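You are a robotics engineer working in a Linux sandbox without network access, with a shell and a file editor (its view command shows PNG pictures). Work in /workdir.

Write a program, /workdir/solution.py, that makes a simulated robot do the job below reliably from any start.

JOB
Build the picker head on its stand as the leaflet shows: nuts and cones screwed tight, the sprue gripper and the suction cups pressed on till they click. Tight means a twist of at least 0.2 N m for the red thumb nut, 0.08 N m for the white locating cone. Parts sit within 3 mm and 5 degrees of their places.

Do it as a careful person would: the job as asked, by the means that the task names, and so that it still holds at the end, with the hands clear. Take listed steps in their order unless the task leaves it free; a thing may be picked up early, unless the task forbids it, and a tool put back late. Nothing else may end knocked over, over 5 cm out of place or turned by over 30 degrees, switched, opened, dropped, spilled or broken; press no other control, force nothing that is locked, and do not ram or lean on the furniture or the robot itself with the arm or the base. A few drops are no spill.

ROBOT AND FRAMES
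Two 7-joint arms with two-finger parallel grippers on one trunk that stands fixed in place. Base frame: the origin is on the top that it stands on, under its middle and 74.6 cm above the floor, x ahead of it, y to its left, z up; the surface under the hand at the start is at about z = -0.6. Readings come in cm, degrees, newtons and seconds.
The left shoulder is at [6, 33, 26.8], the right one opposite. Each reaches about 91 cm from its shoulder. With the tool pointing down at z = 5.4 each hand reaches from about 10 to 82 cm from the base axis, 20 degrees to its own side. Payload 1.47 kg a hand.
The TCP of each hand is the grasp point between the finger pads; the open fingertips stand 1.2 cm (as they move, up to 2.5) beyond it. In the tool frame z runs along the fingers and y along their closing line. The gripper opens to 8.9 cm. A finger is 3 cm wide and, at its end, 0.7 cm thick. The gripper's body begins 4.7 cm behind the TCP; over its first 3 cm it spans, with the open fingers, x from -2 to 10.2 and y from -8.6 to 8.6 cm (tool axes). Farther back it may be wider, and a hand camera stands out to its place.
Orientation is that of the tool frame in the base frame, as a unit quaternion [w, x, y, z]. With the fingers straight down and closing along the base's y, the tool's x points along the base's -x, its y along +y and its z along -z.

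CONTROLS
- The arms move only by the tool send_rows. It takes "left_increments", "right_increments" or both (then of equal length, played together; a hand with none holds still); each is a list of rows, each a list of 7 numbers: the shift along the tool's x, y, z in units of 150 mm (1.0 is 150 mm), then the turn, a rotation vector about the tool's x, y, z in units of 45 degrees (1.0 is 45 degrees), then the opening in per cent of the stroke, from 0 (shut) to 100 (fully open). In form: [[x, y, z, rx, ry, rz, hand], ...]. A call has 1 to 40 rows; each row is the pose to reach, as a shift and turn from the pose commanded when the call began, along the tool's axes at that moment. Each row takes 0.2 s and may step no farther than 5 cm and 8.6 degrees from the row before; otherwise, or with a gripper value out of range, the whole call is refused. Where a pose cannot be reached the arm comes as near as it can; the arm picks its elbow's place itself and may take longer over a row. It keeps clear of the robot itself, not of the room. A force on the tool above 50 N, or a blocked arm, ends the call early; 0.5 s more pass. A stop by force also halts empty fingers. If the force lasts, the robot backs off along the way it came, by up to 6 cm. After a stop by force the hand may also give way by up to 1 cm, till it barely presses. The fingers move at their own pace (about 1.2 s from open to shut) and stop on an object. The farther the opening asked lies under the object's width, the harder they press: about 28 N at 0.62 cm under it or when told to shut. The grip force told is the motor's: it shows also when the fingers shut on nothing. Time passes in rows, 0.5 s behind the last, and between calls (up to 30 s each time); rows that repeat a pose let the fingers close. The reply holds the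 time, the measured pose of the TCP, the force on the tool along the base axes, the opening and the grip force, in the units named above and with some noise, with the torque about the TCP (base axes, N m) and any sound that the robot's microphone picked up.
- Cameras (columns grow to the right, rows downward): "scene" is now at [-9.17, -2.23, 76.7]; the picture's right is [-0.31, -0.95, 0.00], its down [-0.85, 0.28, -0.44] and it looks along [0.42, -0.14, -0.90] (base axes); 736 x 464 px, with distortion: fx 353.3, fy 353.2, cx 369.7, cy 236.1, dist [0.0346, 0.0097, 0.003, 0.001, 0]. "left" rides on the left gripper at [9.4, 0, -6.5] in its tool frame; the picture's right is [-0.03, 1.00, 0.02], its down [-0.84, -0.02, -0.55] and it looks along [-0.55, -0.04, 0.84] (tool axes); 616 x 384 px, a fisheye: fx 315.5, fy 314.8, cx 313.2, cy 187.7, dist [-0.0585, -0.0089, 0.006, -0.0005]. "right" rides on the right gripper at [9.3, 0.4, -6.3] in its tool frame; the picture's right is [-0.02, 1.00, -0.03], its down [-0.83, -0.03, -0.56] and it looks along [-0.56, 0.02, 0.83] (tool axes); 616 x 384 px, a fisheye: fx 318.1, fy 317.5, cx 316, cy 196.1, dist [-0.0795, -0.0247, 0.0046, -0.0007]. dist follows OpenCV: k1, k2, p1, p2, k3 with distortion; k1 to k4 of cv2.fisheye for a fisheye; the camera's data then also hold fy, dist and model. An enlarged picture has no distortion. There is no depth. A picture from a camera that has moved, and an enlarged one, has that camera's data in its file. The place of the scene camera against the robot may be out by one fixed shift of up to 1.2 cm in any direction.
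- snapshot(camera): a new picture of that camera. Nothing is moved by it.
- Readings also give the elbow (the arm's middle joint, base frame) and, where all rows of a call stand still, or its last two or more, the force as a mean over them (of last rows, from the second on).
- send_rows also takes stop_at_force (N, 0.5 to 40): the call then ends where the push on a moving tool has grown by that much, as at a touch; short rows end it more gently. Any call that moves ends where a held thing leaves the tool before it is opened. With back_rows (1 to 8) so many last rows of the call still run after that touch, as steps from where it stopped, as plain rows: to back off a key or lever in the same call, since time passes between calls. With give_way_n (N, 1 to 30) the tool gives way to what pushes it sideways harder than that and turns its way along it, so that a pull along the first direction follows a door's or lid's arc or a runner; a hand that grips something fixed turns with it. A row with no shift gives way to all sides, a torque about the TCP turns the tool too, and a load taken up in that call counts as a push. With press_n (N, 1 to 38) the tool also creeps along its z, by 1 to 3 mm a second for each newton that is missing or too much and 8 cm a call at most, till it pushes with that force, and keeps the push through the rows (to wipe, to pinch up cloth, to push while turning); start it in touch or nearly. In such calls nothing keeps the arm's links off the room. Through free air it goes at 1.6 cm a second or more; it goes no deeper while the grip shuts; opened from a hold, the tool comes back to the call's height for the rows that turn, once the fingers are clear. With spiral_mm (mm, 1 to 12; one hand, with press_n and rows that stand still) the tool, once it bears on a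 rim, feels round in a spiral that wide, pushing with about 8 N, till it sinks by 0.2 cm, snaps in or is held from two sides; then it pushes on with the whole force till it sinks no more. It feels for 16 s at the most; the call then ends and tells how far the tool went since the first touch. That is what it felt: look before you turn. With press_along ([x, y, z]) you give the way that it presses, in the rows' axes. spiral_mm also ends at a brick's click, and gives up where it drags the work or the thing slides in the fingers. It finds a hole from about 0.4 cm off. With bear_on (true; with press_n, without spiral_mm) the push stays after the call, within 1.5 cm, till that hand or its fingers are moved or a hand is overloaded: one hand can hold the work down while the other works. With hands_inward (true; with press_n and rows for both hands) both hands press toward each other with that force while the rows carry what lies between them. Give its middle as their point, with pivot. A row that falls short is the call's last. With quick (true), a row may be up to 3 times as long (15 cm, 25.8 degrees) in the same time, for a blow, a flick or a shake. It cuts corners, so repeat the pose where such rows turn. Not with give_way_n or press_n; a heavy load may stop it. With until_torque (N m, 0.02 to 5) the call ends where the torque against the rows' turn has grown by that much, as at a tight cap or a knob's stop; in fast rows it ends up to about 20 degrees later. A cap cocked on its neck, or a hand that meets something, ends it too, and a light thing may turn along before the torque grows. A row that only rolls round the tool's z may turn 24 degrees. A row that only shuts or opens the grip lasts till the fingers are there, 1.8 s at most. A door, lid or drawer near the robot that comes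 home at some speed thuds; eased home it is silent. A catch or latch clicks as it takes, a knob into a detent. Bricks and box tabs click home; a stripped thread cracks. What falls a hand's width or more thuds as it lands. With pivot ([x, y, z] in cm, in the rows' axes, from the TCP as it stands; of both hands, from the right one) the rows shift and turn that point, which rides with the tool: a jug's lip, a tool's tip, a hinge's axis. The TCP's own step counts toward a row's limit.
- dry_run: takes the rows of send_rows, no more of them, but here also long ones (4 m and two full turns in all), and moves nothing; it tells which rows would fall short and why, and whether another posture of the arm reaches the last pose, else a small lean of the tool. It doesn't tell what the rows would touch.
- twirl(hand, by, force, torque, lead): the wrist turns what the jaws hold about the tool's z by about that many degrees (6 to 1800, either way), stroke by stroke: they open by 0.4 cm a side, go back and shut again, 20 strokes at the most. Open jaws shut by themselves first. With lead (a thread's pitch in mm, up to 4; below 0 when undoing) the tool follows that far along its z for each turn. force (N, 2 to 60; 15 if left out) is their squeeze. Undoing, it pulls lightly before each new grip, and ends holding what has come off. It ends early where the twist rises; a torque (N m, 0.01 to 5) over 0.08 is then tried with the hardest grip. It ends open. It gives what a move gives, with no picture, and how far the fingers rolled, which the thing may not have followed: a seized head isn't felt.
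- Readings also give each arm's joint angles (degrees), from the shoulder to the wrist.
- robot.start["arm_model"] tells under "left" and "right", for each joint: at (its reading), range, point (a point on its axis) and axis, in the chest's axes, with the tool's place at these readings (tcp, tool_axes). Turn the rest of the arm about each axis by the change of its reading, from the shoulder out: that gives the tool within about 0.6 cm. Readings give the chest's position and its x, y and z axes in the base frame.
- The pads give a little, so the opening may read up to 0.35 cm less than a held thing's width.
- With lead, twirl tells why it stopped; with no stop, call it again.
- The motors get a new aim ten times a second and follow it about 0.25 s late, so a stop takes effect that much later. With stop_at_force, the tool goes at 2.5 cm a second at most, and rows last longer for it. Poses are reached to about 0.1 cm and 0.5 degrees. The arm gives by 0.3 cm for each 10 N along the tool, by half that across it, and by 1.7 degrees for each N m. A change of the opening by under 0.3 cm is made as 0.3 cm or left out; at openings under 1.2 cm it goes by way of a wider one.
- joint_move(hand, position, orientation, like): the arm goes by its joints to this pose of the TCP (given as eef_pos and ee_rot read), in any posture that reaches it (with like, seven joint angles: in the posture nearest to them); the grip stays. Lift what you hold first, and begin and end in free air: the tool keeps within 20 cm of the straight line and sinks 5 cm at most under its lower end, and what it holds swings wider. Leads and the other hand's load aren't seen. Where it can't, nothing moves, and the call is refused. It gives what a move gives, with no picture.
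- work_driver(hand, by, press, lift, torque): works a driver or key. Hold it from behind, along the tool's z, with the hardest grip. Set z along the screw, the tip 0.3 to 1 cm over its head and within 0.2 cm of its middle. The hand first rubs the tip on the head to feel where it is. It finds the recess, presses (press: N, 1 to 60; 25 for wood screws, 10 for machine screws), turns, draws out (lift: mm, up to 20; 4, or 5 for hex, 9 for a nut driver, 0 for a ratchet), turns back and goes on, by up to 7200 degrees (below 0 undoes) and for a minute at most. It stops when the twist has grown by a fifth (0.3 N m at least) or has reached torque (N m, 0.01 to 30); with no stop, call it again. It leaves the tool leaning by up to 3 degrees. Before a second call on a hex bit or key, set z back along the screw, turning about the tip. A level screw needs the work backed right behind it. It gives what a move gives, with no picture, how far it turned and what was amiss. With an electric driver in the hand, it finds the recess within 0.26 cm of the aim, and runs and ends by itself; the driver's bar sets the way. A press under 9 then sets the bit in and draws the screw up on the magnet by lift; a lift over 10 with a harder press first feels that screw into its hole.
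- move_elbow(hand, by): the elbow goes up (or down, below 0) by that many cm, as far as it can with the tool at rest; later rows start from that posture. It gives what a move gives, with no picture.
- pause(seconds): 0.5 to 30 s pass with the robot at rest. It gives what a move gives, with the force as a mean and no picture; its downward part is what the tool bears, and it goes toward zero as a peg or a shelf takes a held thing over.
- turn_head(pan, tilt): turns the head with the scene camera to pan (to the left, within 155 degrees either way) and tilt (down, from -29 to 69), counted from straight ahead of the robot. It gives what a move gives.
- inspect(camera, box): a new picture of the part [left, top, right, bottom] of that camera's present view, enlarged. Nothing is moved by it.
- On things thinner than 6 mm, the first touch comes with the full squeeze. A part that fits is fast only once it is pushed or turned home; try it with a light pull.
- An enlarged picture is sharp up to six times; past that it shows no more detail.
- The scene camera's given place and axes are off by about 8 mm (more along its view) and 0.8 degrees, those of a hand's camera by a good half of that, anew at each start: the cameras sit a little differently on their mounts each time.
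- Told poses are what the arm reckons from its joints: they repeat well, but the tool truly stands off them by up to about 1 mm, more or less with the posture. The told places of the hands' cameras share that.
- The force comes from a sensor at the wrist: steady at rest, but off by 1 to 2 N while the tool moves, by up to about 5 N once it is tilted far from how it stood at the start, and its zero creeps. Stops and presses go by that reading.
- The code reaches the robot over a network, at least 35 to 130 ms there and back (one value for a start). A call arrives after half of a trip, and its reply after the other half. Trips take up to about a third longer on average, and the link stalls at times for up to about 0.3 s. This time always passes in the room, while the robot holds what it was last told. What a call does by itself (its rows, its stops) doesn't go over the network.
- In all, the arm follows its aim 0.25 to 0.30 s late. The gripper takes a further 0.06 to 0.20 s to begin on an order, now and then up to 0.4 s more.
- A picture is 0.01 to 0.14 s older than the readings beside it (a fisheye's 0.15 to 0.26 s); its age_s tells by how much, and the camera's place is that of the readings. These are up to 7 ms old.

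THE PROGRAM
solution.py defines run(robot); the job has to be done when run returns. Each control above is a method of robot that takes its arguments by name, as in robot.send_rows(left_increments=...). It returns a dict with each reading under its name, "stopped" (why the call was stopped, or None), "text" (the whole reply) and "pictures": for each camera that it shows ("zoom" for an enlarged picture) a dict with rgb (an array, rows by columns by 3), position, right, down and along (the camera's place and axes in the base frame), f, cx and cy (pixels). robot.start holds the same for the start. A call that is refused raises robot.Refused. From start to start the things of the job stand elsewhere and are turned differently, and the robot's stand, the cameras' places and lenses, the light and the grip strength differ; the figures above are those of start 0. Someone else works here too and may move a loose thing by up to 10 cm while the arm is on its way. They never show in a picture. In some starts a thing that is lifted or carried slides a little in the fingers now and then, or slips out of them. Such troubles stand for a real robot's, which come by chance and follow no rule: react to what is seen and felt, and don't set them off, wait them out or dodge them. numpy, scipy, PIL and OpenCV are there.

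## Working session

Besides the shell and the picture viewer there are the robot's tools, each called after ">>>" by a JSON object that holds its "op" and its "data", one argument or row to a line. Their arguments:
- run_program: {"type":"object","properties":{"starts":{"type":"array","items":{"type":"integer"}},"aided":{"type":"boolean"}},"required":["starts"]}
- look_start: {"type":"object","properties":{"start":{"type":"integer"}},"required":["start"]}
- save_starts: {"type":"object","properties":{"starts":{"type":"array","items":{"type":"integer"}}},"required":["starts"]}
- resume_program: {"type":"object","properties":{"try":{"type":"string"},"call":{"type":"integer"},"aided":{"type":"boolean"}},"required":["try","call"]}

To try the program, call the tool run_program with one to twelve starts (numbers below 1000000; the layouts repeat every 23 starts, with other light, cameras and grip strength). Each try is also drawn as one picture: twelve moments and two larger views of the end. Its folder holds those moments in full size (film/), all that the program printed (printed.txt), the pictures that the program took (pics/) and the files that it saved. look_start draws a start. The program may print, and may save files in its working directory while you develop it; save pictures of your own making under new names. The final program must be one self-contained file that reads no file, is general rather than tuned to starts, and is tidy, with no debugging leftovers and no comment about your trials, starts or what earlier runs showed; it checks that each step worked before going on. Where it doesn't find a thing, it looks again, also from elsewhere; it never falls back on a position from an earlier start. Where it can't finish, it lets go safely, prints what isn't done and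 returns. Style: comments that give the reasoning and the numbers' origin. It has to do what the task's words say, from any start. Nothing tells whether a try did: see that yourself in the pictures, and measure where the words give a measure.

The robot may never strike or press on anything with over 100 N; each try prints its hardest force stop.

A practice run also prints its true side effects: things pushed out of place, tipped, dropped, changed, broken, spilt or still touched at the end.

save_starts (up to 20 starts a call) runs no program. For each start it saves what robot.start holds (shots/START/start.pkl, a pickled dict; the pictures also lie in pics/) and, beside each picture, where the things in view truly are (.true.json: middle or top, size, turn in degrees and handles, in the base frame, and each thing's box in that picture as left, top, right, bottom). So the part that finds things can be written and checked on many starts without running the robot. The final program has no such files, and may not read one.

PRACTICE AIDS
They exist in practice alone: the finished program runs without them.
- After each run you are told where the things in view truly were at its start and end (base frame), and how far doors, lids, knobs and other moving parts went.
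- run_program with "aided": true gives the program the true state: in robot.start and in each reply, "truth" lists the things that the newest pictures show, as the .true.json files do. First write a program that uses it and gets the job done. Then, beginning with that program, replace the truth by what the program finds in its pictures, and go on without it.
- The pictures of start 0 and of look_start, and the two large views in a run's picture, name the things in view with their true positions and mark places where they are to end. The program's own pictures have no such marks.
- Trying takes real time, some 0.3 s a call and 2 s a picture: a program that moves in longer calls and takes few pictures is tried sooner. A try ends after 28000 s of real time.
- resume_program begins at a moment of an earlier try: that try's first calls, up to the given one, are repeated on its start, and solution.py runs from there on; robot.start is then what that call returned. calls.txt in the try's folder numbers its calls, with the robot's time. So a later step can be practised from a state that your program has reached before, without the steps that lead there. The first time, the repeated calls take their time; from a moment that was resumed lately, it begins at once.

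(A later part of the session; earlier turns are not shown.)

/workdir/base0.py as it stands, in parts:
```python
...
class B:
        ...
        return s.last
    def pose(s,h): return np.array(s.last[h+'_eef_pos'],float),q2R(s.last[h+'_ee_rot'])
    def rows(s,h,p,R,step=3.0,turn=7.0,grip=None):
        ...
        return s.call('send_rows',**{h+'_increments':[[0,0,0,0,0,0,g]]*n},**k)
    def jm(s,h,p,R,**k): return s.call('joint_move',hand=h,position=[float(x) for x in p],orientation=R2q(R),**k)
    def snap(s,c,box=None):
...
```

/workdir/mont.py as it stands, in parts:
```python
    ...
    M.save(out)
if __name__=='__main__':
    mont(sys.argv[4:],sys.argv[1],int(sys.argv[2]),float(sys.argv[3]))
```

View /workdir/tmp/a.png

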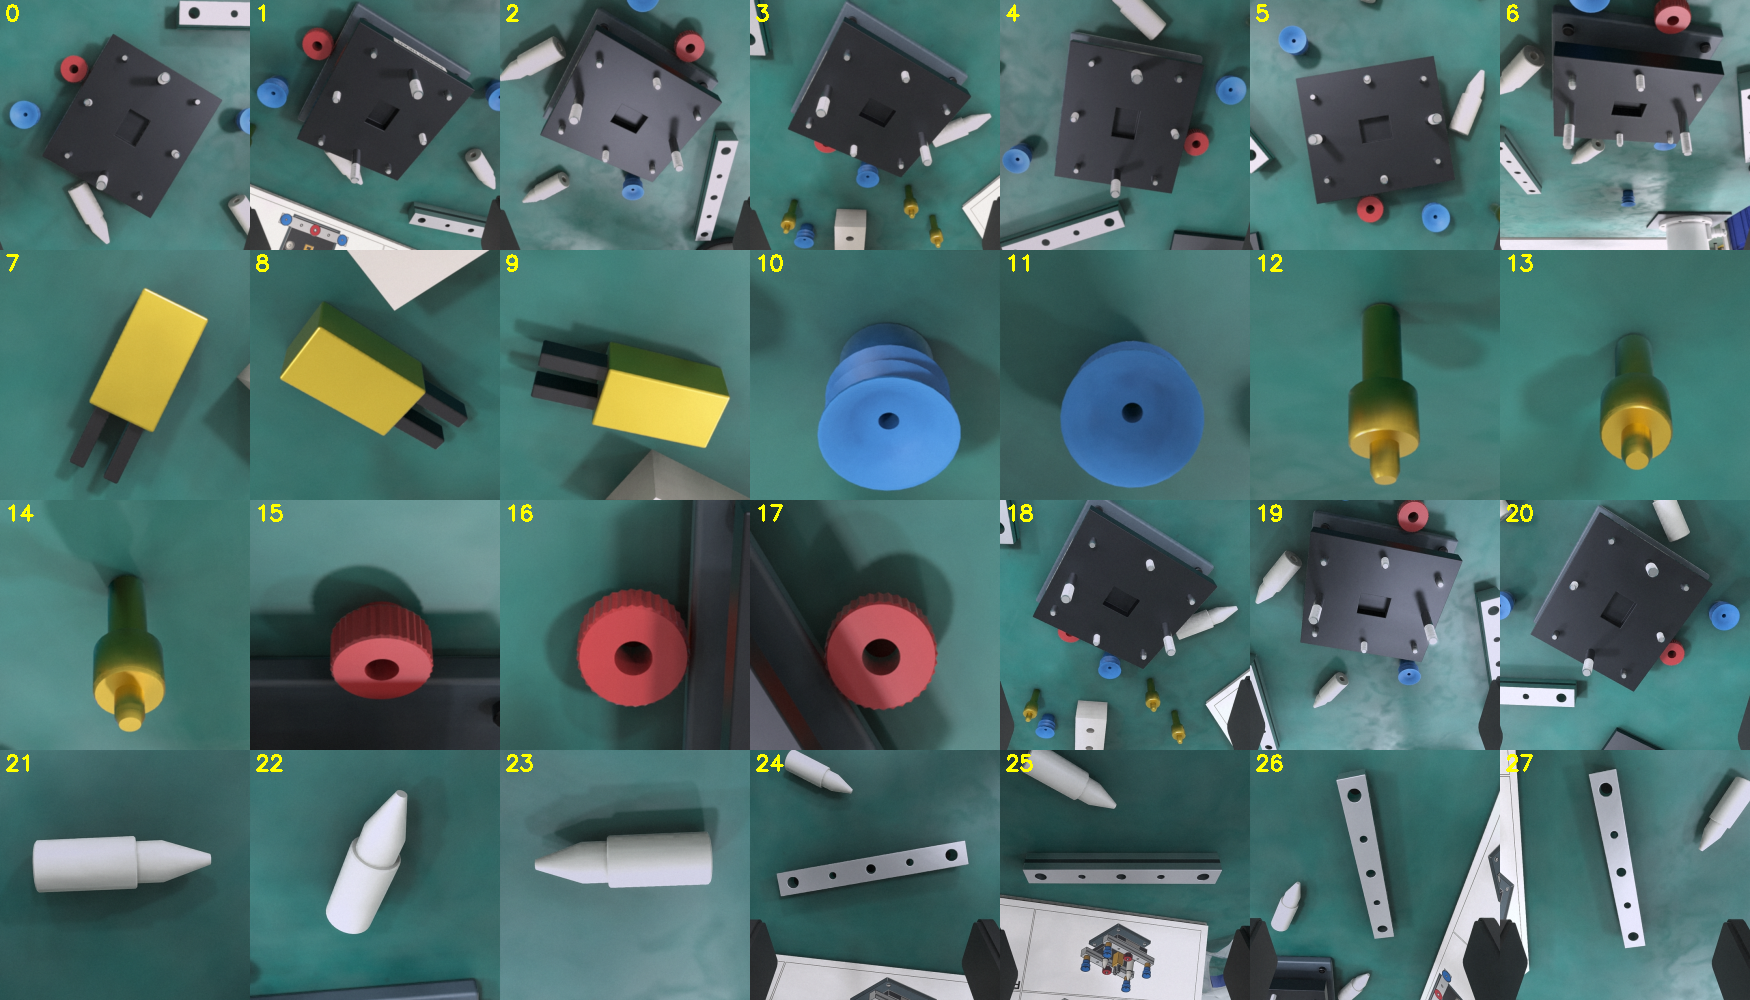

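View /workdir/tmp/b.png

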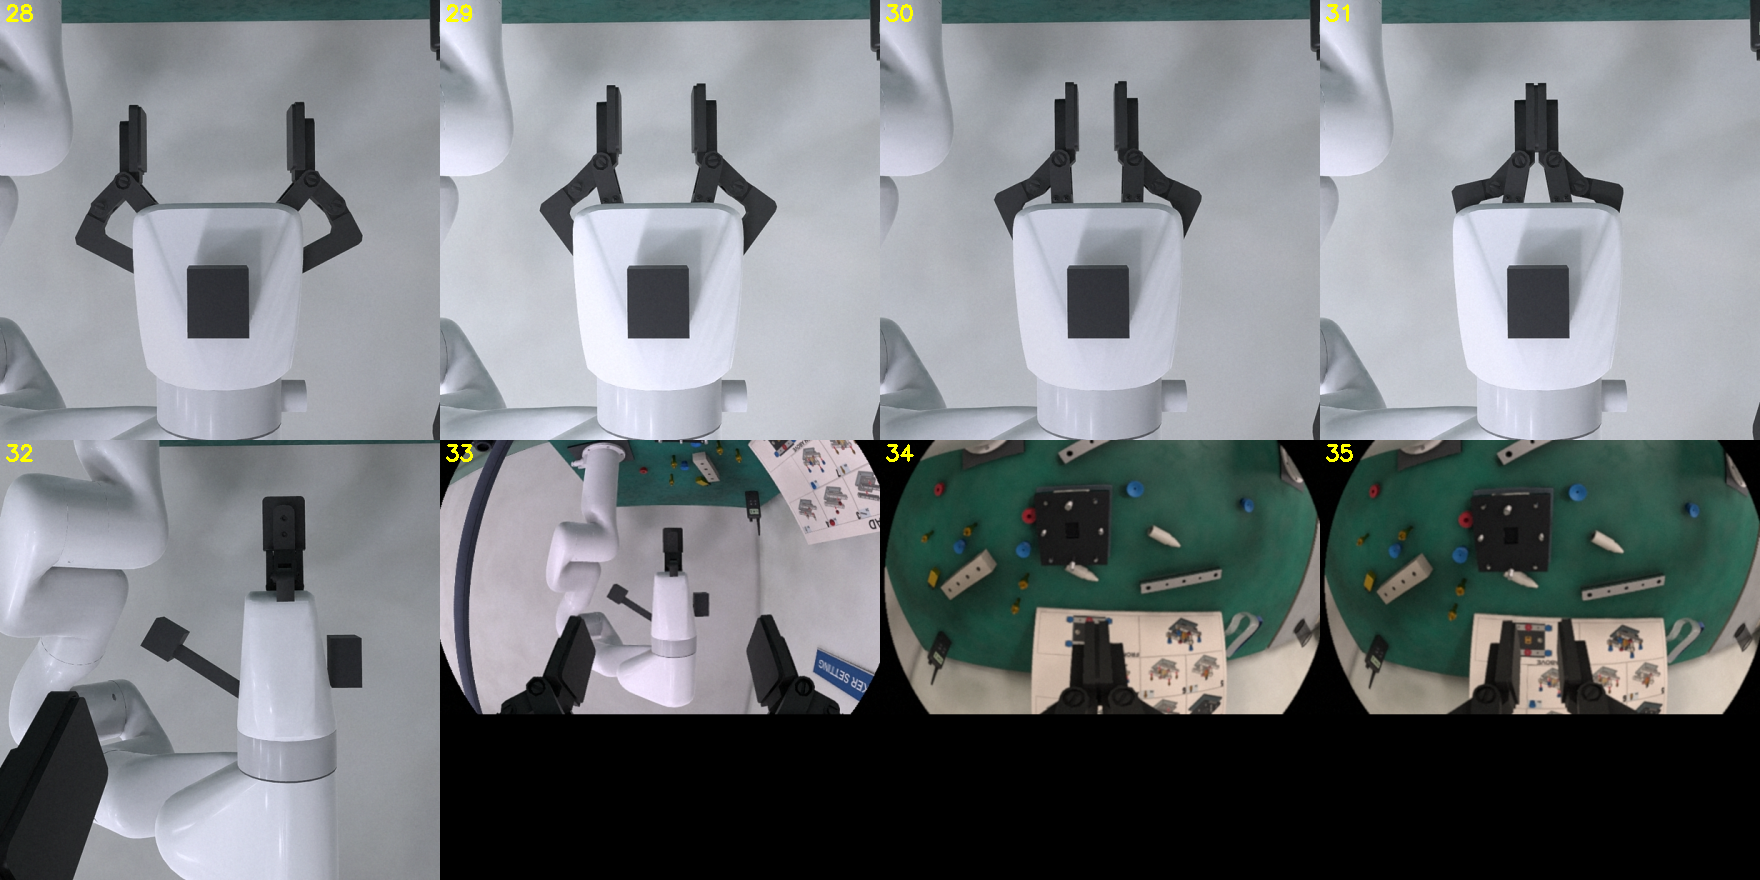

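```bash
cd /workdir; cat > src/a_geometry.py <<'E'
import itertools
from dataclasses import dataclass, field, replace

import cv2
import numpy as np
from scipy import ndimage
from scipy.spatial.transform import Rotation

# ---------------------------------------------------------------- geometry

X, Y, Z = np.eye(3)
norm = np.linalg.norm


def unit(v):
    return v / np.maximum(norm(v, axis=-1, keepdims=True), 1e-12)


def turn(axis, degrees):
    """Rotation matrix about a unit axis."""
    return cv2.Rodrigues(np.asarray(axis, float) * np.radians(degrees))[0]


def turn_vector(R):
    """Rotation vector of a matrix, in degrees."""
    return Rotation.from_matrix(R).as_rotvec(degrees=True)


def angle_between(a, b):
    return np.degrees(np.arctan2(norm(np.cross(a, b)), np.dot(a, b)))


def turn_onto(a, b):
    """The smallest rotation that takes direction a to direction b."""
    return turn(unit(np.cross(a, b)), angle_between(a, b))


def heading(v):
    return np.degrees(np.arctan2(v[1], v[0]))


def wrap(degrees):
    return (degrees + 180) % 360 - 180


def pointing_down(yaw, pitch=0, roll=0):
    """Tool axes with the fingers down; a positive pitch lifts the camera's side."""
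    return turn(Z, yaw) @ np.diag([-1.0, 1, -1]) @ turn(Y, pitch) @ turn(X, roll)


class Pose:
    """A rigid placement: axes R and origin p."""

    def __init__(self, R=np.eye(3), p=(0, 0, 0)):
        self.R, self.p = np.array(R, float), np.array(p, float)

    def __matmul__(self, other):
        return Pose(self.R @ other.R, self.R @ other.p + self.p)

    def __call__(self, points):
        return np.asarray(points) @ self.R.T + self.p

    def local(self, points):
        return (np.asarray(points) - self.p) @ self.R

    def inverse(self):
        return Pose(self.R.T, -self.p @ self.R)

    def shifted(self, by):
        return Pose(self.R, self.p + by)

    def turned(self, R, about):
        return Pose(R @ self.R, R @ (self.p - about) + about)

    def nudged(self, step, about=None):
        """Turned by step[3:6] (degrees) about a point, then shifted by step[:3]."""
        about = self.p if about is None else about
        return self.turned(turn(step[3:6], 1), about).shifted(step[:3])

    def towards(self, other, share):
        step = np.r_[other.p - self.p, turn_vector(other.R @ self.R.T)]
        return self.nudged(step * share)

    @property
    def axis(self):
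        return self.R[:, 2]


# ------------------------------------------------------------------ shapes
# Each piece gives points and tangents on the edges that an eye may see. Solid
# pieces also give a signed distance, which serves for hiding and for clearance.

def line_samples(a, b, count):
    a, b = np.asarray(a, float), np.asarray(b, float)
    share = (np.arange(count)[:, None] + 1) / (count + 1)
    return a + share * (b - a), np.tile(unit(b - a), (count, 1))


def ring_samples(centre, radius, count):
    a = np.arange(count) * 2 * np.pi / count
    out = np.c_[np.cos(a), np.sin(a), 0 * a]
    return centre + radius * out, np.cross(Z, out)


class Box:
    def __init__(self, size_x, size_y, z0, z1, at=(0, 0), counts=(12, 12, 12)):
        self.middle = np.array([*at, (z0 + z1) / 2])
        self.half = np.array([size_x, size_y, z1 - z0]) / 2
        self.counts = counts

    def distance(self, points):
        d = abs(points - self.middle) - self.half
        return norm(np.maximum(d, 0), axis=-1) + np.minimum(d.max(-1), 0)

    def edges(self, eye):
        for k, signs in itertools.product(range(3), itertools.product((-1, 1), repeat=2)):
            ends = [self.middle + self.half * np.insert(signs, k, end) for end in (-1, 1)]
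            yield line_samples(*ends, self.counts[k])


class Lathe:
    """A solid turned about z from a profile of (radius, z) corners."""

    def __init__(self, profile, at=(0, 0), count=36, rims=None):
        self.r, self.z = np.array(profile, float).T
        self.at, self.count = np.array([*at, 0.0]), count
        self.rims = range(len(profile)) if rims is None else rims
        self.middle = self.at + Z * (self.z[0] + self.z[-1]) / 2
        self.half = np.array([self.r.max(), self.r.max(), np.ptp(self.z) / 2])

    def distance(self, points):
        r = np.hypot(points[..., 0] - self.at[0], points[..., 1] - self.at[1])
        z = points[..., 2]
        corner_r, corner_z = np.r_[0, self.r, 0], np.r_[self.z[0], self.z, self.z[-1]]
        run, rise = np.diff(corner_r), np.diff(corner_z)
        dr, dz = r[..., None] - corner_r[:-1], z[..., None] - corner_z[:-1]
        share = np.clip((dr * run + dz * rise) / (run ** 2 + rise ** 2), 0, 1)
        gap = np.hypot(dr - share * run, dz - share * rise).min(-1)
        return np.where(r < np.interp(z, self.z, self.r, left=-1, right=-1), -gap, gap)

    def edges(self, eye):
        for i in self.rims:
            yield ring_samples(self.at + Z * self.z[i], self.r[i], self.count)
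        eye = eye - self.at
        for r0, z0, r1, z1 in zip(self.r, self.z, self.r[1:], self.z[1:]):
            if z1 - z0 < 0.25:
                continue
            # A cone's outline runs where the line of sight grazes it.
            cosine = (r0 + (r1 - r0) * (eye[2] - z0) / (z1 - z0)) / max(norm(eye[:2]), 1e-6)
            for side in (-1, 1) if abs(cosine) < 0.9 else ():
                a = np.arctan2(eye[1], eye[0]) + side * np.arccos(cosine)
                out = np.array([np.cos(a), np.sin(a), 0])
                yield line_samples(self.at + r0 * out + z0 * Z, self.at + r1 * out + z1 * Z,
                                   self.count // (3 if z1 - z0 > 0.73 else 8))


class Hole:
    """The rim of a bore along z."""

    def __init__(self, centre, radius, count=24):
        self.rim = ring_samples(np.array(centre, float), radius, count)

    def edges(self, eye):
        yield self.rim


class Pocket:
    """The rim of a rectangular recess about the z axis."""

    def __init__(self, size_x, size_y, z):
        self.corners = np.array([[-1, -1, 1], [1, -1, 1], [1, 1, 1], [-1, 1, 1]]) * [
            size_x / 2, size_y / 2, z]

    def edges(self, eye):
        for k in range(4):
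            yield line_samples(self.corners[k - 1], self.corners[k], 10)


class Shape:
    def __init__(self, solids, marks=()):
        self.solids, self.pieces = solids, [*solids, *marks]
        low = np.min([s.middle - s.half for s in solids], 0)
        high = np.max([s.middle + s.half for s in solids], 0)
        self.middle, self.half = (low + high) / 2, (high - low) / 2

    def distance(self, points, within=3.0):
        """Signed distance, cut off at `within` so that far points cost little."""
        gap = np.full(points.shape[:-1], float(within))
        near = (abs(points - self.middle) < self.half + within).all(-1)
        if near.any():
            points, least = points[near], gap[near]
            for solid in self.solids:
                close = (abs(points - solid.middle) < solid.half + within).all(-1)
                if close.any():
                    least[close] = np.minimum(least[close], solid.distance(points[close]))
            gap[near] = least
        return gap

    def edges(self, eye):
        points, tangents = zip(*(edge for piece in self.pieces for edge in piece.edges(eye)))
        return np.vstack(points), np.vstack(tangents)


@dataclass(eq=False)
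class Body:
    """A shape at a place, in this start's size."""
    shape: Shape
    pose: Pose
    scale: float = 1.0

    @property
    def middle(self):
        return self.point(self.shape.middle)

    @property
    def radius(self):
        return self.scale * norm(self.shape.half)

    def point(self, local):
        return self.pose(self.scale * np.asarray(local, float))

    def at(self, pose):
        return replace(self, pose=pose)

    def distance(self, points, within=3.0):
        local = self.pose.local(points) / self.scale
        return self.scale * self.shape.distance(local, within / self.scale)

    def edges(self, eye):
        points, tangents = self.shape.edges(self.pose.local(eye) / self.scale)
        return points, tangents @ self.pose.R.T


def in_sight(points, eye, bodies):
    """Which points no body hides from the eye; the rays are probed densely at first."""
    lengths = np.r_[0.04, 0.08, np.arange(0.15, 2, 0.15), np.arange(2, 12, 0.3)]
    to_eye = eye - points
    lengths = np.minimum(lengths, norm(to_eye, axis=1)[:, None])
    probes = points[:, None] + unit(to_eye)[:, None] * lengths[..., None]
    seen = np.ones(len(points), bool)
    for body in bodies:
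        if seen.any():
            seen[seen] = body.distance(probes[seen], 0.01).min(1) > -0.006
    return seen
E
cat > src/c_vision.py <<'E'
# ------------------------------------------------------------------ vision

def told_camera_pose(picture):
    axes = np.array([picture["right"], picture["down"], picture["along"]], float).T
    return Pose(Rotation.from_matrix(axes).as_matrix(), picture["position"])


def sample(image, pixels):
    """Bilinear values at an (n, m, 2) array of pixel places."""
    return cv2.remap(image, pixels.astype(np.float32), None, cv2.INTER_LINEAR,
                     borderMode=cv2.BORDER_REPLICATE)


class View:
    """A picture with its lens. `fix` is the camera's true pose in its told one."""

    def __init__(self, picture, fix=Pose()):
        self.rgb = np.asarray(picture["rgb"], np.uint8)
        self.size = np.array(self.rgb.shape[1::-1])
        self.focal = np.array([picture["f"], picture.get("fy", picture["f"])])
        self.centre = np.array([picture["cx"], picture["cy"]])
        self.model, self.dist = picture.get("model"), picture.get("dist")
        self.told = told_camera_pose(picture)
        self.pose = self.told @ fix
        self._slopes = None

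    def pixels(self, local):
        """Pixel places of points given in the camera's own axes."""
        x, y, z = np.moveaxis(local, -1, 0)
        k = self.dist
        if self.model == "fisheye":
            r = np.maximum(np.hypot(x, y), 1e-9)
            a = np.arctan2(r, z)
            # Past 1.45 rad the polynomial folds back; such points are sent off the picture.
            gain = np.where(a < 1.45, a * np.polyval([*k[::-1], 1], a * a), 9) / r
            x, y = x * gain, y * gain
        else:
            z = np.maximum(z, 1e-3)
            x, y = x / z, y / z
            if k is not None:
                rr = x * x + y * y
                gain = 1 + k[0] * rr + k[1] * rr ** 2 + k[4] * rr ** 3
                gain = np.where(rr < 3, gain, 9)
                x, y = (x * gain + 2 * k[2] * x * y + k[3] * (rr + 2 * x * x),
                        y * gain + k[2] * (rr + 2 * y * y) + 2 * k[3] * x * y)
        return np.stack([x, y], -1) * self.focal + self.centre

    def project(self, points):
        return self.pixels(self.pose.local(points))

    def rays(self, pixels):
        """Directions in the base frame; the lens model is inverted by iteration."""
        wanted = (np.asarray(pixels, float) - self.centre) / self.focal
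        flat = wanted.copy()
        for _ in range(1 if self.dist is None else 15):
            a = norm(flat, axis=-1, keepdims=True)
            if self.model == "fisheye":
                a = np.minimum(a, 1.44)
                local = np.concatenate([unit(flat) * np.sin(a), np.cos(a)], -1)
            else:
                local = np.concatenate([flat, np.ones_like(a)], -1)
            flat += wanted - (self.pixels(local) - self.centre) / self.focal
        return unit(local) @ self.pose.R.T

    def on_level(self, pixels, z):
        rays = self.rays(pixels)
        return self.pose.p + rays * (z - self.pose.p[2]) / np.minimum(rays[..., 2:], -1e-3)

    def shows(self, pixels, border=3):
        return ((pixels >= border) & (pixels < self.size - border)).all(-1)

    def pixels_per_cm(self, point):
        return self.focal[0] / norm(point - self.pose.p)

    def edge_strength(self, pixels, normals):
        """Colour change per pixel across given normals. The root evens out dark and light."""
        if self._slopes is None:
            image = np.sqrt(self.rgb.astype(np.float32) + 8) * 16
            image = cv2.GaussianBlur(image, (0, 0), 1.2 if self.dist is None else 0.7)
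            self._slopes = [cv2.Sobel(image, -1, *order, scale=1 / 8) for order in ((1, 0), (0, 1))]
            self.grain = np.median(norm(self._slopes[0][::4, ::4], axis=2))
        across = sum(sample(slope, pixels) * normals[:, None, k, None]
                     for k, slope in enumerate(self._slopes))
        return norm(across, axis=2) / max(3 * self.grain, 1.2)


class Outline:
    """The edges of a body that a view should show, as pixels and normals."""

    def __init__(self, view, body, others=()):
        local, tangents = body.edges(view.pose.p)
        points = body.point(local)
        pixels = view.project(points)
        along = (view.project(points + 0.01 * tangents) - pixels) / 0.01
        self.gain = view.pixels_per_cm(body.middle)
        keep = view.shows(pixels) & (norm(along, axis=1) > 0.25 * self.gain)
        keep[keep] = in_sight(points[keep], view.pose.p, [body, *others])
        self.view, self.keep, self.local, self.pixels = view, keep, local[keep], pixels[keep]
        self.normals = unit(along[keep])[:, ::-1] * [1, -1]

    def match(self, reach):
        """Find the picture's edge within `reach` pixels of each point, favouring near ones."""
        steps = np.arange(-np.ceil(reach) - 1, np.ceil(reach) + 2)
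        s = self.view.edge_strength(
            self.pixels[:, None] + steps[:, None] * self.normals[:, None], self.normals)
        before, peak, after = s[:, :-2], s[:, 1:-1], s[:, 2:]
        merit = np.sqrt(peak) * ((peak >= before) & (peak > after) & (peak > 1))
        merit = merit * np.exp(-(steps[1:-1] / reach) ** 2)
        best = np.arange(len(s)), merit.argmax(1)
        bend = np.minimum(before[best] - 2 * peak[best] + after[best], -1e-6)
        self.offsets = steps[1:-1][best[1]] + np.clip((before - after)[best] / (2 * bend), -1, 1)
        self.weights = np.where(merit[best] > 0, np.minimum(peak[best] / 4, 1), 0)
        self.targets = self.pixels + self.offsets[:, None] * self.normals
        return self

    def misses(self, body, camera=None):
        """How far, in pixels, the matched edges lie from those of a body so placed."""
        local = (camera or self.view.pose).local(body.point(self.local))
        return ((self.view.pixels(local) - self.targets) * self.normals).sum(1)


def robust_fit(misses, weights, x, spread, tolerance, rounds=3):
    """Gauss-Newton that discounts misses beyond `tolerance`, with x held to 0 +- spread."""
    x = np.array(x, float)
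    r = misses(x)
    J = np.array([(misses(x + 1e-4 * e) - r) / 1e-4 for e in np.eye(len(x))]).T
    prior = np.diag(1 / np.square(spread))
    for _ in range(rounds):
        w = weights / (1 + (r / tolerance) ** 2) ** 2 / tolerance ** 2
        step = -np.linalg.solve(J.T @ (J * w[:, None]) + prior, J.T @ (w * r) + prior @ x)
        x, r = x + step, r + J @ step
    return x
E
cat > dev.py <<'E'
import glob,pickle,json,sys,time
for f in sorted(glob.glob('/workdir/src/*.py')): exec(compile(open(f).read(),f,'exec'))
def draw(view,bodies,others=(),match=None,im=None):
    im=view.rgb[:,:,::-1].copy() if im is None else im
    for b in bodies:
        o=Outline(view,b,[x for x in [*bodies,*others] if x is not b])
        good=np.ones(len(o.pixels),bool)
        if match and len(good): o.match(match); good=(o.weights>0)&(abs(o.offsets)<1.5)
        for u,g in zip(o.pixels,good): cv2.circle(im,tuple(np.round(u*8).astype(int)),8,(0,255,0) if g else (255,0,255),-1,cv2.LINE_AA,3)
    return im
def tile(ims,out,sz=None,cols=3,labels=None):
    H=max(i.shape[0] for i in ims);W=max(i.shape[1] for i in ims);o=[]
    for k,im in enumerate(ims):
        c=np.zeros((H,W,3),np.uint8); c[:im.shape[0],:im.shape[1]]=im
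        if sz: c=cv2.resize(c,(sz,sz*H//W),interpolation=cv2.INTER_AREA)
        if labels is not None: cv2.putText(c,str(labels[k]),(5,16),0,.5,(0,255,255),1,cv2.LINE_AA)
        o.append(c)
    while len(o)%cols: o.append(o[0]*0)
    cv2.imwrite(out,np.vstack([np.hstack(o[i:i+cols]) for i in range(0,len(o),cols)]))
def tri(views,px):
    A=np.zeros((3,3));b=np.zeros(3)
    for v,u in zip(views,px):
        d=v.rays(np.array(u,float));M=np.eye(3)-np.outer(d,d);A+=M;b+=M@v.pose.p
    return np.linalg.solve(A,b)
np.set_printoptions(precision=3,suppress=True,linewidth=160)
E
cat > meas1.py <<'E'
from dev import *
L=pickle.load(open('runs/004_start0/log.pkl','rb'))
V=[View(l['pic']) for l in L]
k=2.464
C=np.array([tri(V[:2],[np.array(a)*k,np.array(b)*k]) for a,b in zip([(113,35),(221,100),(150,217),(43,155)],[(107,12),(224,94),(148,179),(47,140)])])
print(C,[norm(C[i]-C[i-1]) for i in range(4)])
for a,b in (((164,78),(168,91)),((88,102),(86,97)),((125,57),(124,54))): print(tri(V[:2],[np.array(a)*k,np.array(b)*k])-C.mean(0))
# gripper outline in right tool frame
def tool(l,h='right'):
    q=l['read'][h+'_ee_rot']; return Pose(Rotation.from_quat([*q[1:],q[0]]).as_matrix(),l['read'][h+'_eef_pos'])
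ims=[]
for i,ax,off in ((28,1,-1.0),(30,1,-1.0),(32,0,0)):
    T=tool(L[i]); s=22 if ax else 22
    a,z=np.meshgrid(np.arange(-12,14,1/s),np.arange(4,-28,-1/s)); P=np.zeros(a.shape+(3,)); P[...,ax]=a;P[...,2]=z;P[...,1-ax]=off
    im=sample(V[i].rgb,V[i].project(T(P)))[:,:,::-1].copy()
    for t in range(-12,14,2): x=int((t+12)*s); im[:,x]=im[:,x]//2+[0,60,0]; cv2.putText(im,str(t),(x,12),0,.4,(0,0,255))
    for t in range(4,-28,-2): x=int((4-t)*s); im[x]=im[x]//2+[0,60,0]; cv2.putText(im,str(t),(0,x),0,.4,(0,0,255))
    ims.append(im)
tile(ims,'tmp/a.png')
E
python3 meas1.py
```

```text
[[ 21.659 -24.124   1.847]
 [ 22.357 -12.931   4.61 ]
 [ 34.433 -13.206   3.908]
 [ 33.909 -24.22    4.406]] [np.float64(12.51531702175797), np.float64(11.550161607300627), np.float64(12.099483702924948), np.float64(11.037689654691766)]
[-4.728  0.366  3.471]
[-0.087 -4.282  0.872]
[-4.918 -3.275  1.028]
```

View /workdir/tmp/a.png

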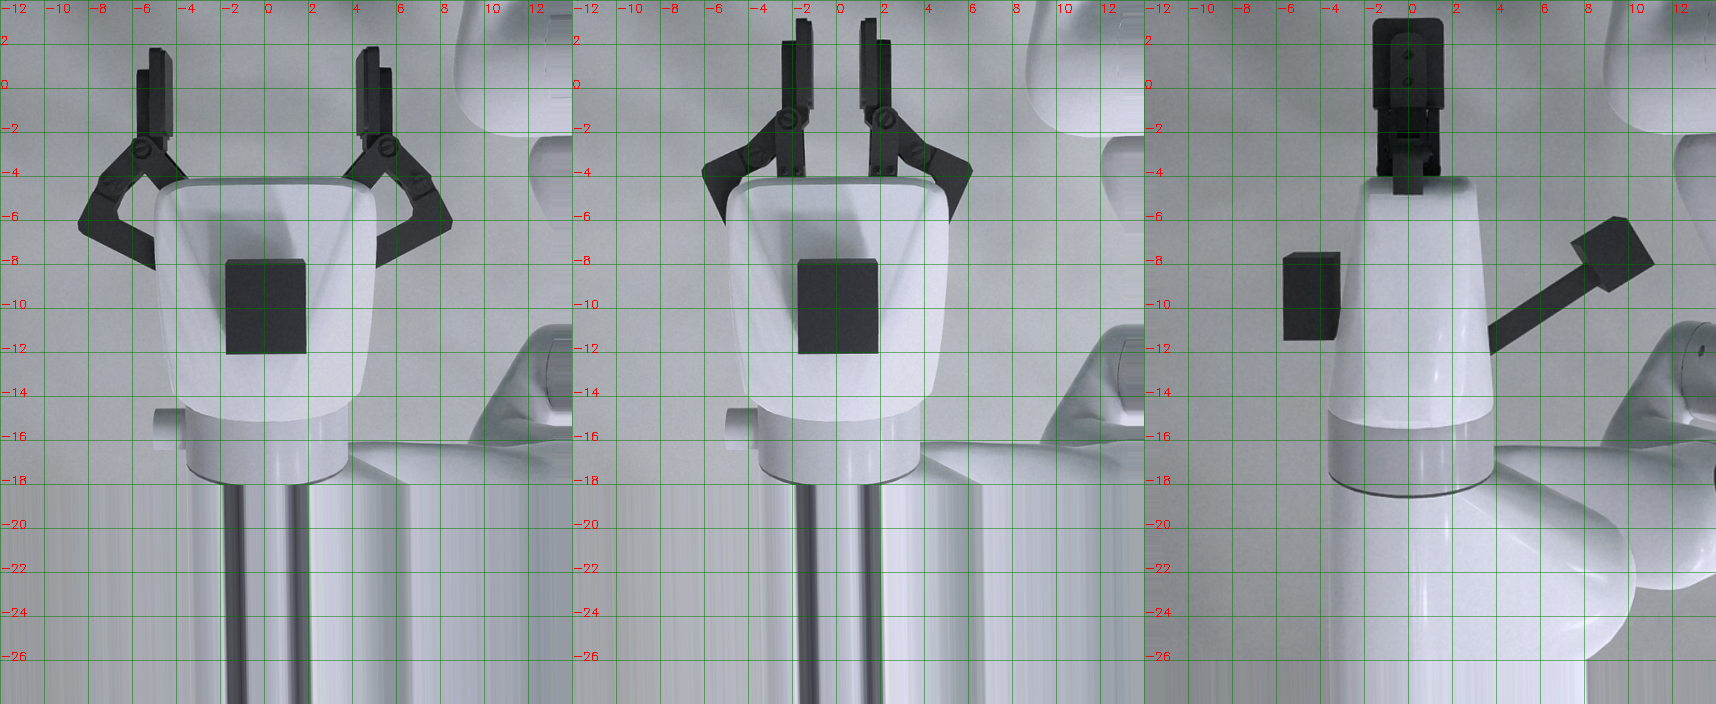

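```bash
cd /workdir; cat > meas.py <<'E'
from dev import *
def measure(V,hands,build,dims,pose,fix,fitfix=False,posespread=(1,1,1,3,3,10),reaches=(14,10,8,6,4,3,2.5,2,2,2),scale=1.0,dspread=.3,viewspread=0.03):
    names=list(dims); nd=len(names); nv=len(V)
    x=np.zeros(6+nd+12+3*nv); spread=np.r_[posespread,[dspread]*nd,([.5,.5,.5,.6,.6,.6]*2 if fitfix else [1e-5]*12),[viewspread]*3*nv]
    def state(x):
        d={n:dims[n]+x[6+i] for i,n in enumerate(names)}
        f={h:fix[h].nudged(x[6+nd+6*i:12+nd+6*i]) for i,h in enumerate(('left','right'))}
        return Body(build(**d),pose.nudged(x[:6]),scale),d,f,[(v.told@f[h]).shifted(x[18+nd+3*i:21+nd+3*i]) for i,(v,h) in enumerate(zip(V,hands))]
    for reach in reaches:
        b,d,f,cams=state(x)
        for v,c in zip(V,cams): v.pose=c
        O=[Outline(v,b).match(reach) for v in V]; eyes=[b.pose.local(v.pose.p)/scale for v in V]
        def mis(x):
            b,d,f,cams=state(x); r=[]
            for o,c,e in zip(O,cams,eyes):
                l=b.shape.edges(e)[0]
                if len(l)==len(o.keep): o.local=l[o.keep]
                r.append(o.misses(b,c))
            return np.concatenate(r)
        w=np.concatenate([o.weights for o in O])
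        x=robust_fit(mis,w*.3,x,spread,reach/2)
    b,d,f,cams=state(x); r=mis(x)
    for v,c in zip(V,cams): v.pose=c
    print({k:round(float(v),3) for k,v in d.items()},'med',np.median(abs(r[w>0])).round(3),'p',b.pose.p,'axis',b.pose.axis,'yaw',round(heading(b.pose.R[:,0]),2))
    if fitfix: print({h:(f[h].p,turn_vector(f[h].R)) for h in f}); print(x[18+nd:].reshape(-1,3).T)
    return b,d,f
def stand(px,py,th,sy,sh,sr,dx,dh,dr,cx,ch,cr,kx,ky,fx,fy,fz):
    S=[Box(px,py,-th,0,counts=(30,30,3)),Box(fx,fy,-5,-fz,counts=(12,12,1))]
    for a in (-1,1):
        S.append(Lathe([(sr,0),(sr,sh-.1),(sr-.1,sh)],(0,a*sy),24))
        S.append(Lathe([(cr,0),(cr,ch-.08),(cr-.08,ch)],(a*cx,0),16))
        for c in (-1,1): S.append(Lathe([(dr,0),(dr,dh-.08),(dr-.08,dh)],(c*dx,a*sy),16))
    return Shape(S,[Pocket(kx,ky,0)])
if __name__=='__main__':
    L=pickle.load(open('runs/004_start0/log.pkl','rb'))
    idx=[0,1,2,3,4,5,6,18,19,20]; V=[View(L[i]['pic']) for i in idx]; H=[L[i]['cam'] for i in idx]
    fix={'left':Pose(),'right':Pose()}
    b,d,fix=measure(V,H,lambda px,py:Shape([Box(px,py,-.02,0,counts=(30,30,1))]),dict(px=11,py=12),Pose(turn(Z,89),[28.1,-18.6,4.3]),fix,True,reaches=(25,20,14,10,8,6,4,3))
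    dims=dict(px=d['px'],py=d['py'],th=1.2,sy=4.5,sh=3.6,sr=.4,dx=3.6,dh=.9,dr=.25,cx=4.2,ch=1.1,cr=.3,kx=2.1,ky=2.7,fx=12,fy=12,fz=4.2)
    b,d,fix=measure(V,H,stand,dims,b.pose,fix,True,reaches=(10,8,6,4,3,2.5,2,2))
    pickle.dump((d,(b.pose.R,b.pose.p),{h:(f.R,f.p) for h,f in fix.items()}),open('tmp/cal0.pkl','wb'))
    tile([draw(V[i],[b],match=2) for i in (0,1,2,6)],'tmp/a.png',cols=2)
E
time python3 meas.py
```

```text
{'px': 11.025, 'py': 12.226} med 0.311 p [ 27.814 -18.77    3.75 ] axis [ 0.004 -0.     1.   ] yaw 87.36
{'left': (array([0.214, 0.351, 0.431]), array([-0.313, -0.243, -0.063])), 'right': (array([ 0.045, -0.405,  0.399]), array([ 0.133, -0.144,  0.48 ]))}
[[ 0.012  0.029 -0.013  0.033  0.002 -0.003 -0.009 -0.029 -0.025  0.004]
 [-0.013 -0.024 -0.022 -0.013 -0.002  0.009 -0.012  0.028  0.041  0.009]
 [ 0.023 -0.029 -0.022  0.041 -0.009  0.005 -0.009 -0.021  0.035 -0.013]]
{'px': 11.082, 'py': 12.28, 'th': 1.343, 'sy': 4.765, 'sh': 3.913, 'sr': 0.389, 'dx': 3.57, 'dh': 0.991, 'dr': 0.291, 'cx': 4.364, 'ch': 1.191, 'cr': 0.297, 'kx': 2.078, 'ky': 2.68, 'fx': 11.922, 'fy': 11.951, 'fz': 4.408} med 0.42 p [ 27.802 -18.771   3.721] axis [ 0.001 -0.002  1.   ] yaw 87.43
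{'left': (array([0.176, 0.39 , 0.299]), array([-0.223, -0.174, -0.118])), 'right': (array([-0.161, -0.5  ,  0.243]), array([-0.018,  0.262,  0.479]))}
[[ 0.021  0.011  0.009  0.049  0.028 -0.01  -0.031 -0.047 -0.034  0.003]
 [-0.007 -0.052 -0.014 -0.009 -0.004 -0.004  0.005  0.034  0.047  0.004]
 [ 0.009 -0.025  0.     0.043 -0.005 -0.012 -0.011 -0.025  0.045 -0.019]]
real	0m12.265s
user	0m14.025s
sys	0m0.112s
```

View /workdir/tmp/a.png

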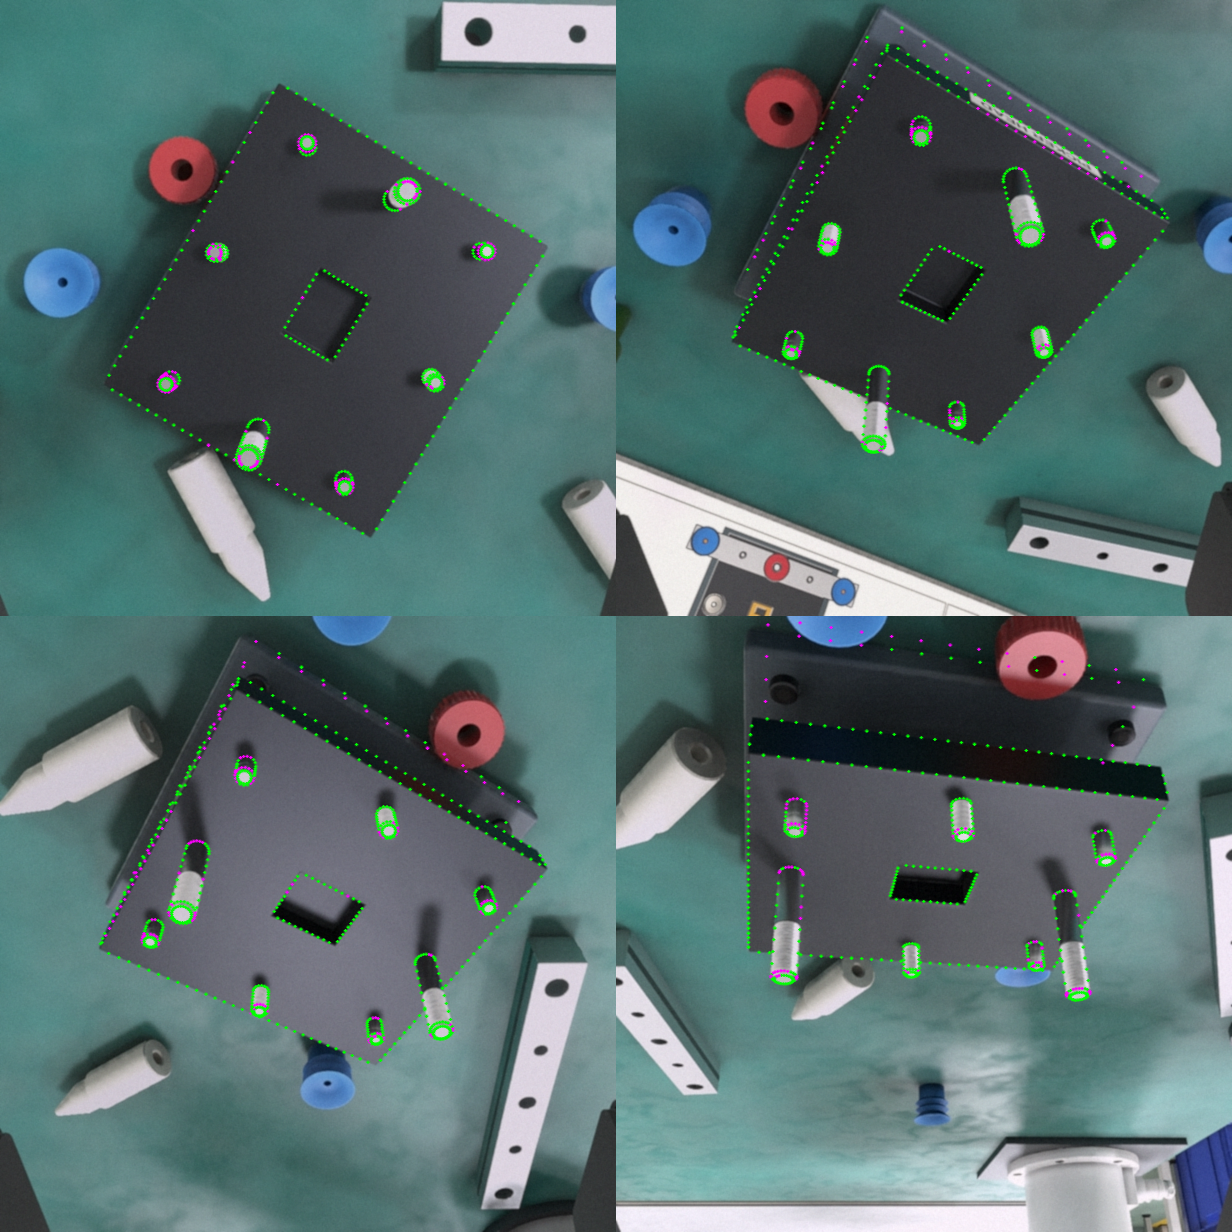

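```bash
cd /workdir; sed -i 's/Box(fx,fy,-5,-fz/Box(fx,fy,-4.4,-fz/' meas.py; cat > meas2.py <<'E'
from meas import *
L=pickle.load(open('runs/004_start0/log.pkl','rb'))
d,P,F=pickle.load(open('tmp/cal0.pkl','rb')); fix={h:Pose(*f) for h,f in F.items()}
def vs(idx): return [View(L[i]['pic']) for i in idx],[L[i]['cam'] for i in idx]
d.update(fx=12.4,fy=13,fz=3.7,th=1.4)
V,H=vs([0,1,2,3,4,5,6,18,19,20])
b,d,fix=measure(V,H,stand,d,Pose(*P),fix,True,reaches=(10,8,6,4,3,2.5,2,2))
ims=[draw(V[1],[b],match=2)]
up=(1,1,1,.01,.01,.01)
def nut(r,h,hr): return Shape([Lathe([(r,0),(r,h)],count=60)],[Hole((0,0,h),hr,36)])
V,H=vs([15,16,17]); b,_,_=measure(V,H,nut,dict(r=1.28,h=1.6,hr=.43),Pose(p=[25.7,-26.3,-.6]),fix,posespread=up,reaches=(30,20,14,10,8,6,4,4)); ims.append(draw(V[0],[b],match=3))
def cup(r0,z1,r1,z2,r2,z3,r3,z4,r4,h,hz,hr): return Shape([Lathe([(r0,0),(r0,z1-.2),(r1,z1),(r0,z2),(r3,z3),(r0,z4),(r4,h)],count=60,rims=[0,2,4,6])],[])
V,H=vs([10,11]); b,_,_=measure(V,H,cup,dict(r0=.95,z1=1.0,r1=1.2,z2=1.25,r2=1,z3=1.5,r3=1.2,z4=1.8,r4=1.3,h=2.45,hz=2,hr=.2),Pose(p=[29.4,-42.8,-.6]),fix,posespread=up,reaches=(30,20,14,10,8,6,4,4),dspread=.1); ims.append(draw(V[0],[b],match=3))
def stem(r0,z1,r1,z2,r2,z3,r3,h): return Shape([Lathe([(r0,0),(r0,z1),(r1,z1),(r1,z2),(r2,z2),(r2,z3),(r3,h)],count=48)])
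V,H=vs([12,13,14]); b,_,_=measure(V,H,stem,dict(r0=.5,z1=2.0,r1=.85,z2=3.6,r2=.35,z3=4.5,r3=.25,h=4.7),Pose(p=[25.2,-52.1,-.6]),fix,posespread=up,reaches=(30,20,14,10,8,6,4,4)); ims.append(draw(V[0],[b],match=3))
def lying(c,a,h,R0=np.eye(3)):
    z=turn(Z,a)@X; R=np.c_[Z,np.cross(z,Z),z]; return Pose(R,np.array(c)-z*h/2)
def cone(r0,z1,r1,z2,r2,h): return Shape([Lathe([(r0,0),(r0,z1),(r1,z1),(r1,z2),(r2,h)],count=48)])
V,H=vs([21,22,23]); a=heading(V[0].on_level(np.array([517,270.]),.4)-V[0].on_level(np.array([85,285.]),.4))
b,_,_=measure(V,H,cone,dict(r0=1,z1=3.7,r1=.8,z2=4.7,r2=.2,h=6.6),lying([31,-2.9,.4],a,6.6),fix,reaches=(30,20,14,10,8,6,4,4)); ims.append(draw(V[1],[b],match=3))
def sprue(a,bb,h,ja,jb,jy,H): return Shape([Box(a,bb,0,h)]+[Box(ja,jb,h,H,(0,s*jy),(6,3,8)) for s in (-1,1)])
V,H=vs([7,8,9]); a=heading(V[0].on_level(np.array([95,223.])*2.464,.4)-V[0].on_level(np.array([177,54.])*2.464,.4))
b,_,_=measure(V,H,sprue,dict(a=2,bb=2.6,h=4.5,ja=1,jb=.6,jy=.7,H=7),lying([37.3,-56.9,.4],a,7),fix,reaches=(30,20,14,10,8,6,4,4)); ims.append(draw(V[2],[b],match=3))
def rail(l,w,h,r0,x1,r1,x2,r2): return Shape([Box(l,w,0,h,counts=(40,6,4))],[Hole((x,0,h),r) for x,r in ((0,r0),(x1,r1),(-x1,r1),(x2,r2),(-x2,r2))])
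V,H=vs([24,25,26,27])
b,_,_=measure(V,H,rail,dict(l=17.7,w=2.2,h=2,r0=.45,x1=3.6,r1=.35,x2=7.4,r2=.55),Pose(turn(Z,99),[39.9,1.8,-.6]),fix); ims.append(draw(V[1],[b],match=3)); ims.append(draw(V[0],[b],match=3))
tile(ims,'tmp/a.png',cols=4,sz=480)
E
time python3 meas2.py
```

```text
{'px': 11.153, 'py': 12.362, 'th': 1.353, 'sy': 4.795, 'sh': 3.939, 'sr': 0.391, 'dx': 3.593, 'dh': 0.998, 'dr': 0.292, 'cx': 4.393, 'ch': 1.201, 'cr': 0.299, 'kx': 2.091, 'ky': 2.698, 'fx': 12.249, 'fy': 13.22, 'fz': 3.596} med 0.419 p [ 27.802 -18.769   3.705] axis [ 0.    -0.002  1.   ] yaw 87.48
{'left': (array([0.187, 0.389, 0.144]), array([-0.226, -0.212, -0.181])), 'right': (array([-0.167, -0.506,  0.082]), array([-0.021,  0.283,  0.429]))}
[[ 0.023  0.009  0.005  0.052  0.032 -0.01  -0.031 -0.048 -0.034  0.003]
 [-0.007 -0.054 -0.009 -0.014 -0.003 -0.005  0.002  0.037  0.049  0.003]
 [ 0.013 -0.021 -0.008  0.037 -0.002 -0.01  -0.011 -0.022  0.044 -0.021]]
{'r': 1.228, 'h': 1.418, 'hr': 0.429} med 0.467 p [ 25.664 -26.268  -0.422] axis [ 0. -0.  1.] yaw 0.0
{'r0': 0.952, 'z1': 1.155, 'r1': 1.194, 'z2': 1.25, 'r2': 1.0, 'z3': 1.422, 'r3': 1.238, 'z4': 1.819, 'r4': 1.297, 'h': 2.376, 'hz': 2.0, 'hr': 0.2} med 0.324 p [ 29.473 -42.773  -0.628] axis [-0.  0.  1.] yaw 0.0
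{'r0': 0.491, 'z1': 2.397, 'r1': 0.838, 'z2': 3.729, 'r2': 0.342, 'z3': 4.467, 'r3': 0.253, 'h': 4.639} med 0.52 p [ 25.289 -51.988  -0.612] axis [-0.  0.  1.] yaw 0.0
{'r0': 0.996, 'z1': 3.771, 'r1': 0.799, 'z2': 4.747, 'r2': 0.2, 'h': 6.552} med 0.154 p [29.481 -5.77   0.339] axis [0.472 0.882 0.005] yaw -118.17
{'a': 1.86, 'bb': 2.584, 'h': 4.564, 'ja': 0.877, 'jb': 0.588, 'jy': 0.696, 'H': 6.954} med 0.362 p [ 35.066 -54.219   0.325] axis [ 0.667 -0.745 -0.   ] yaw -134.42
{'l': 17.562, 'w': 2.192, 'h': 1.933, 'r0': 0.431, 'x1': 3.597, 'r1': 0.323, 'x2': 7.392, 'r2': 0.526} med 0.144 p [39.887  1.813 -0.658] axis [-0.012 -0.004  1.   ] yaw 99.15
real	0m13.438s
user	0m15.545s
sys	0m0.136s
```

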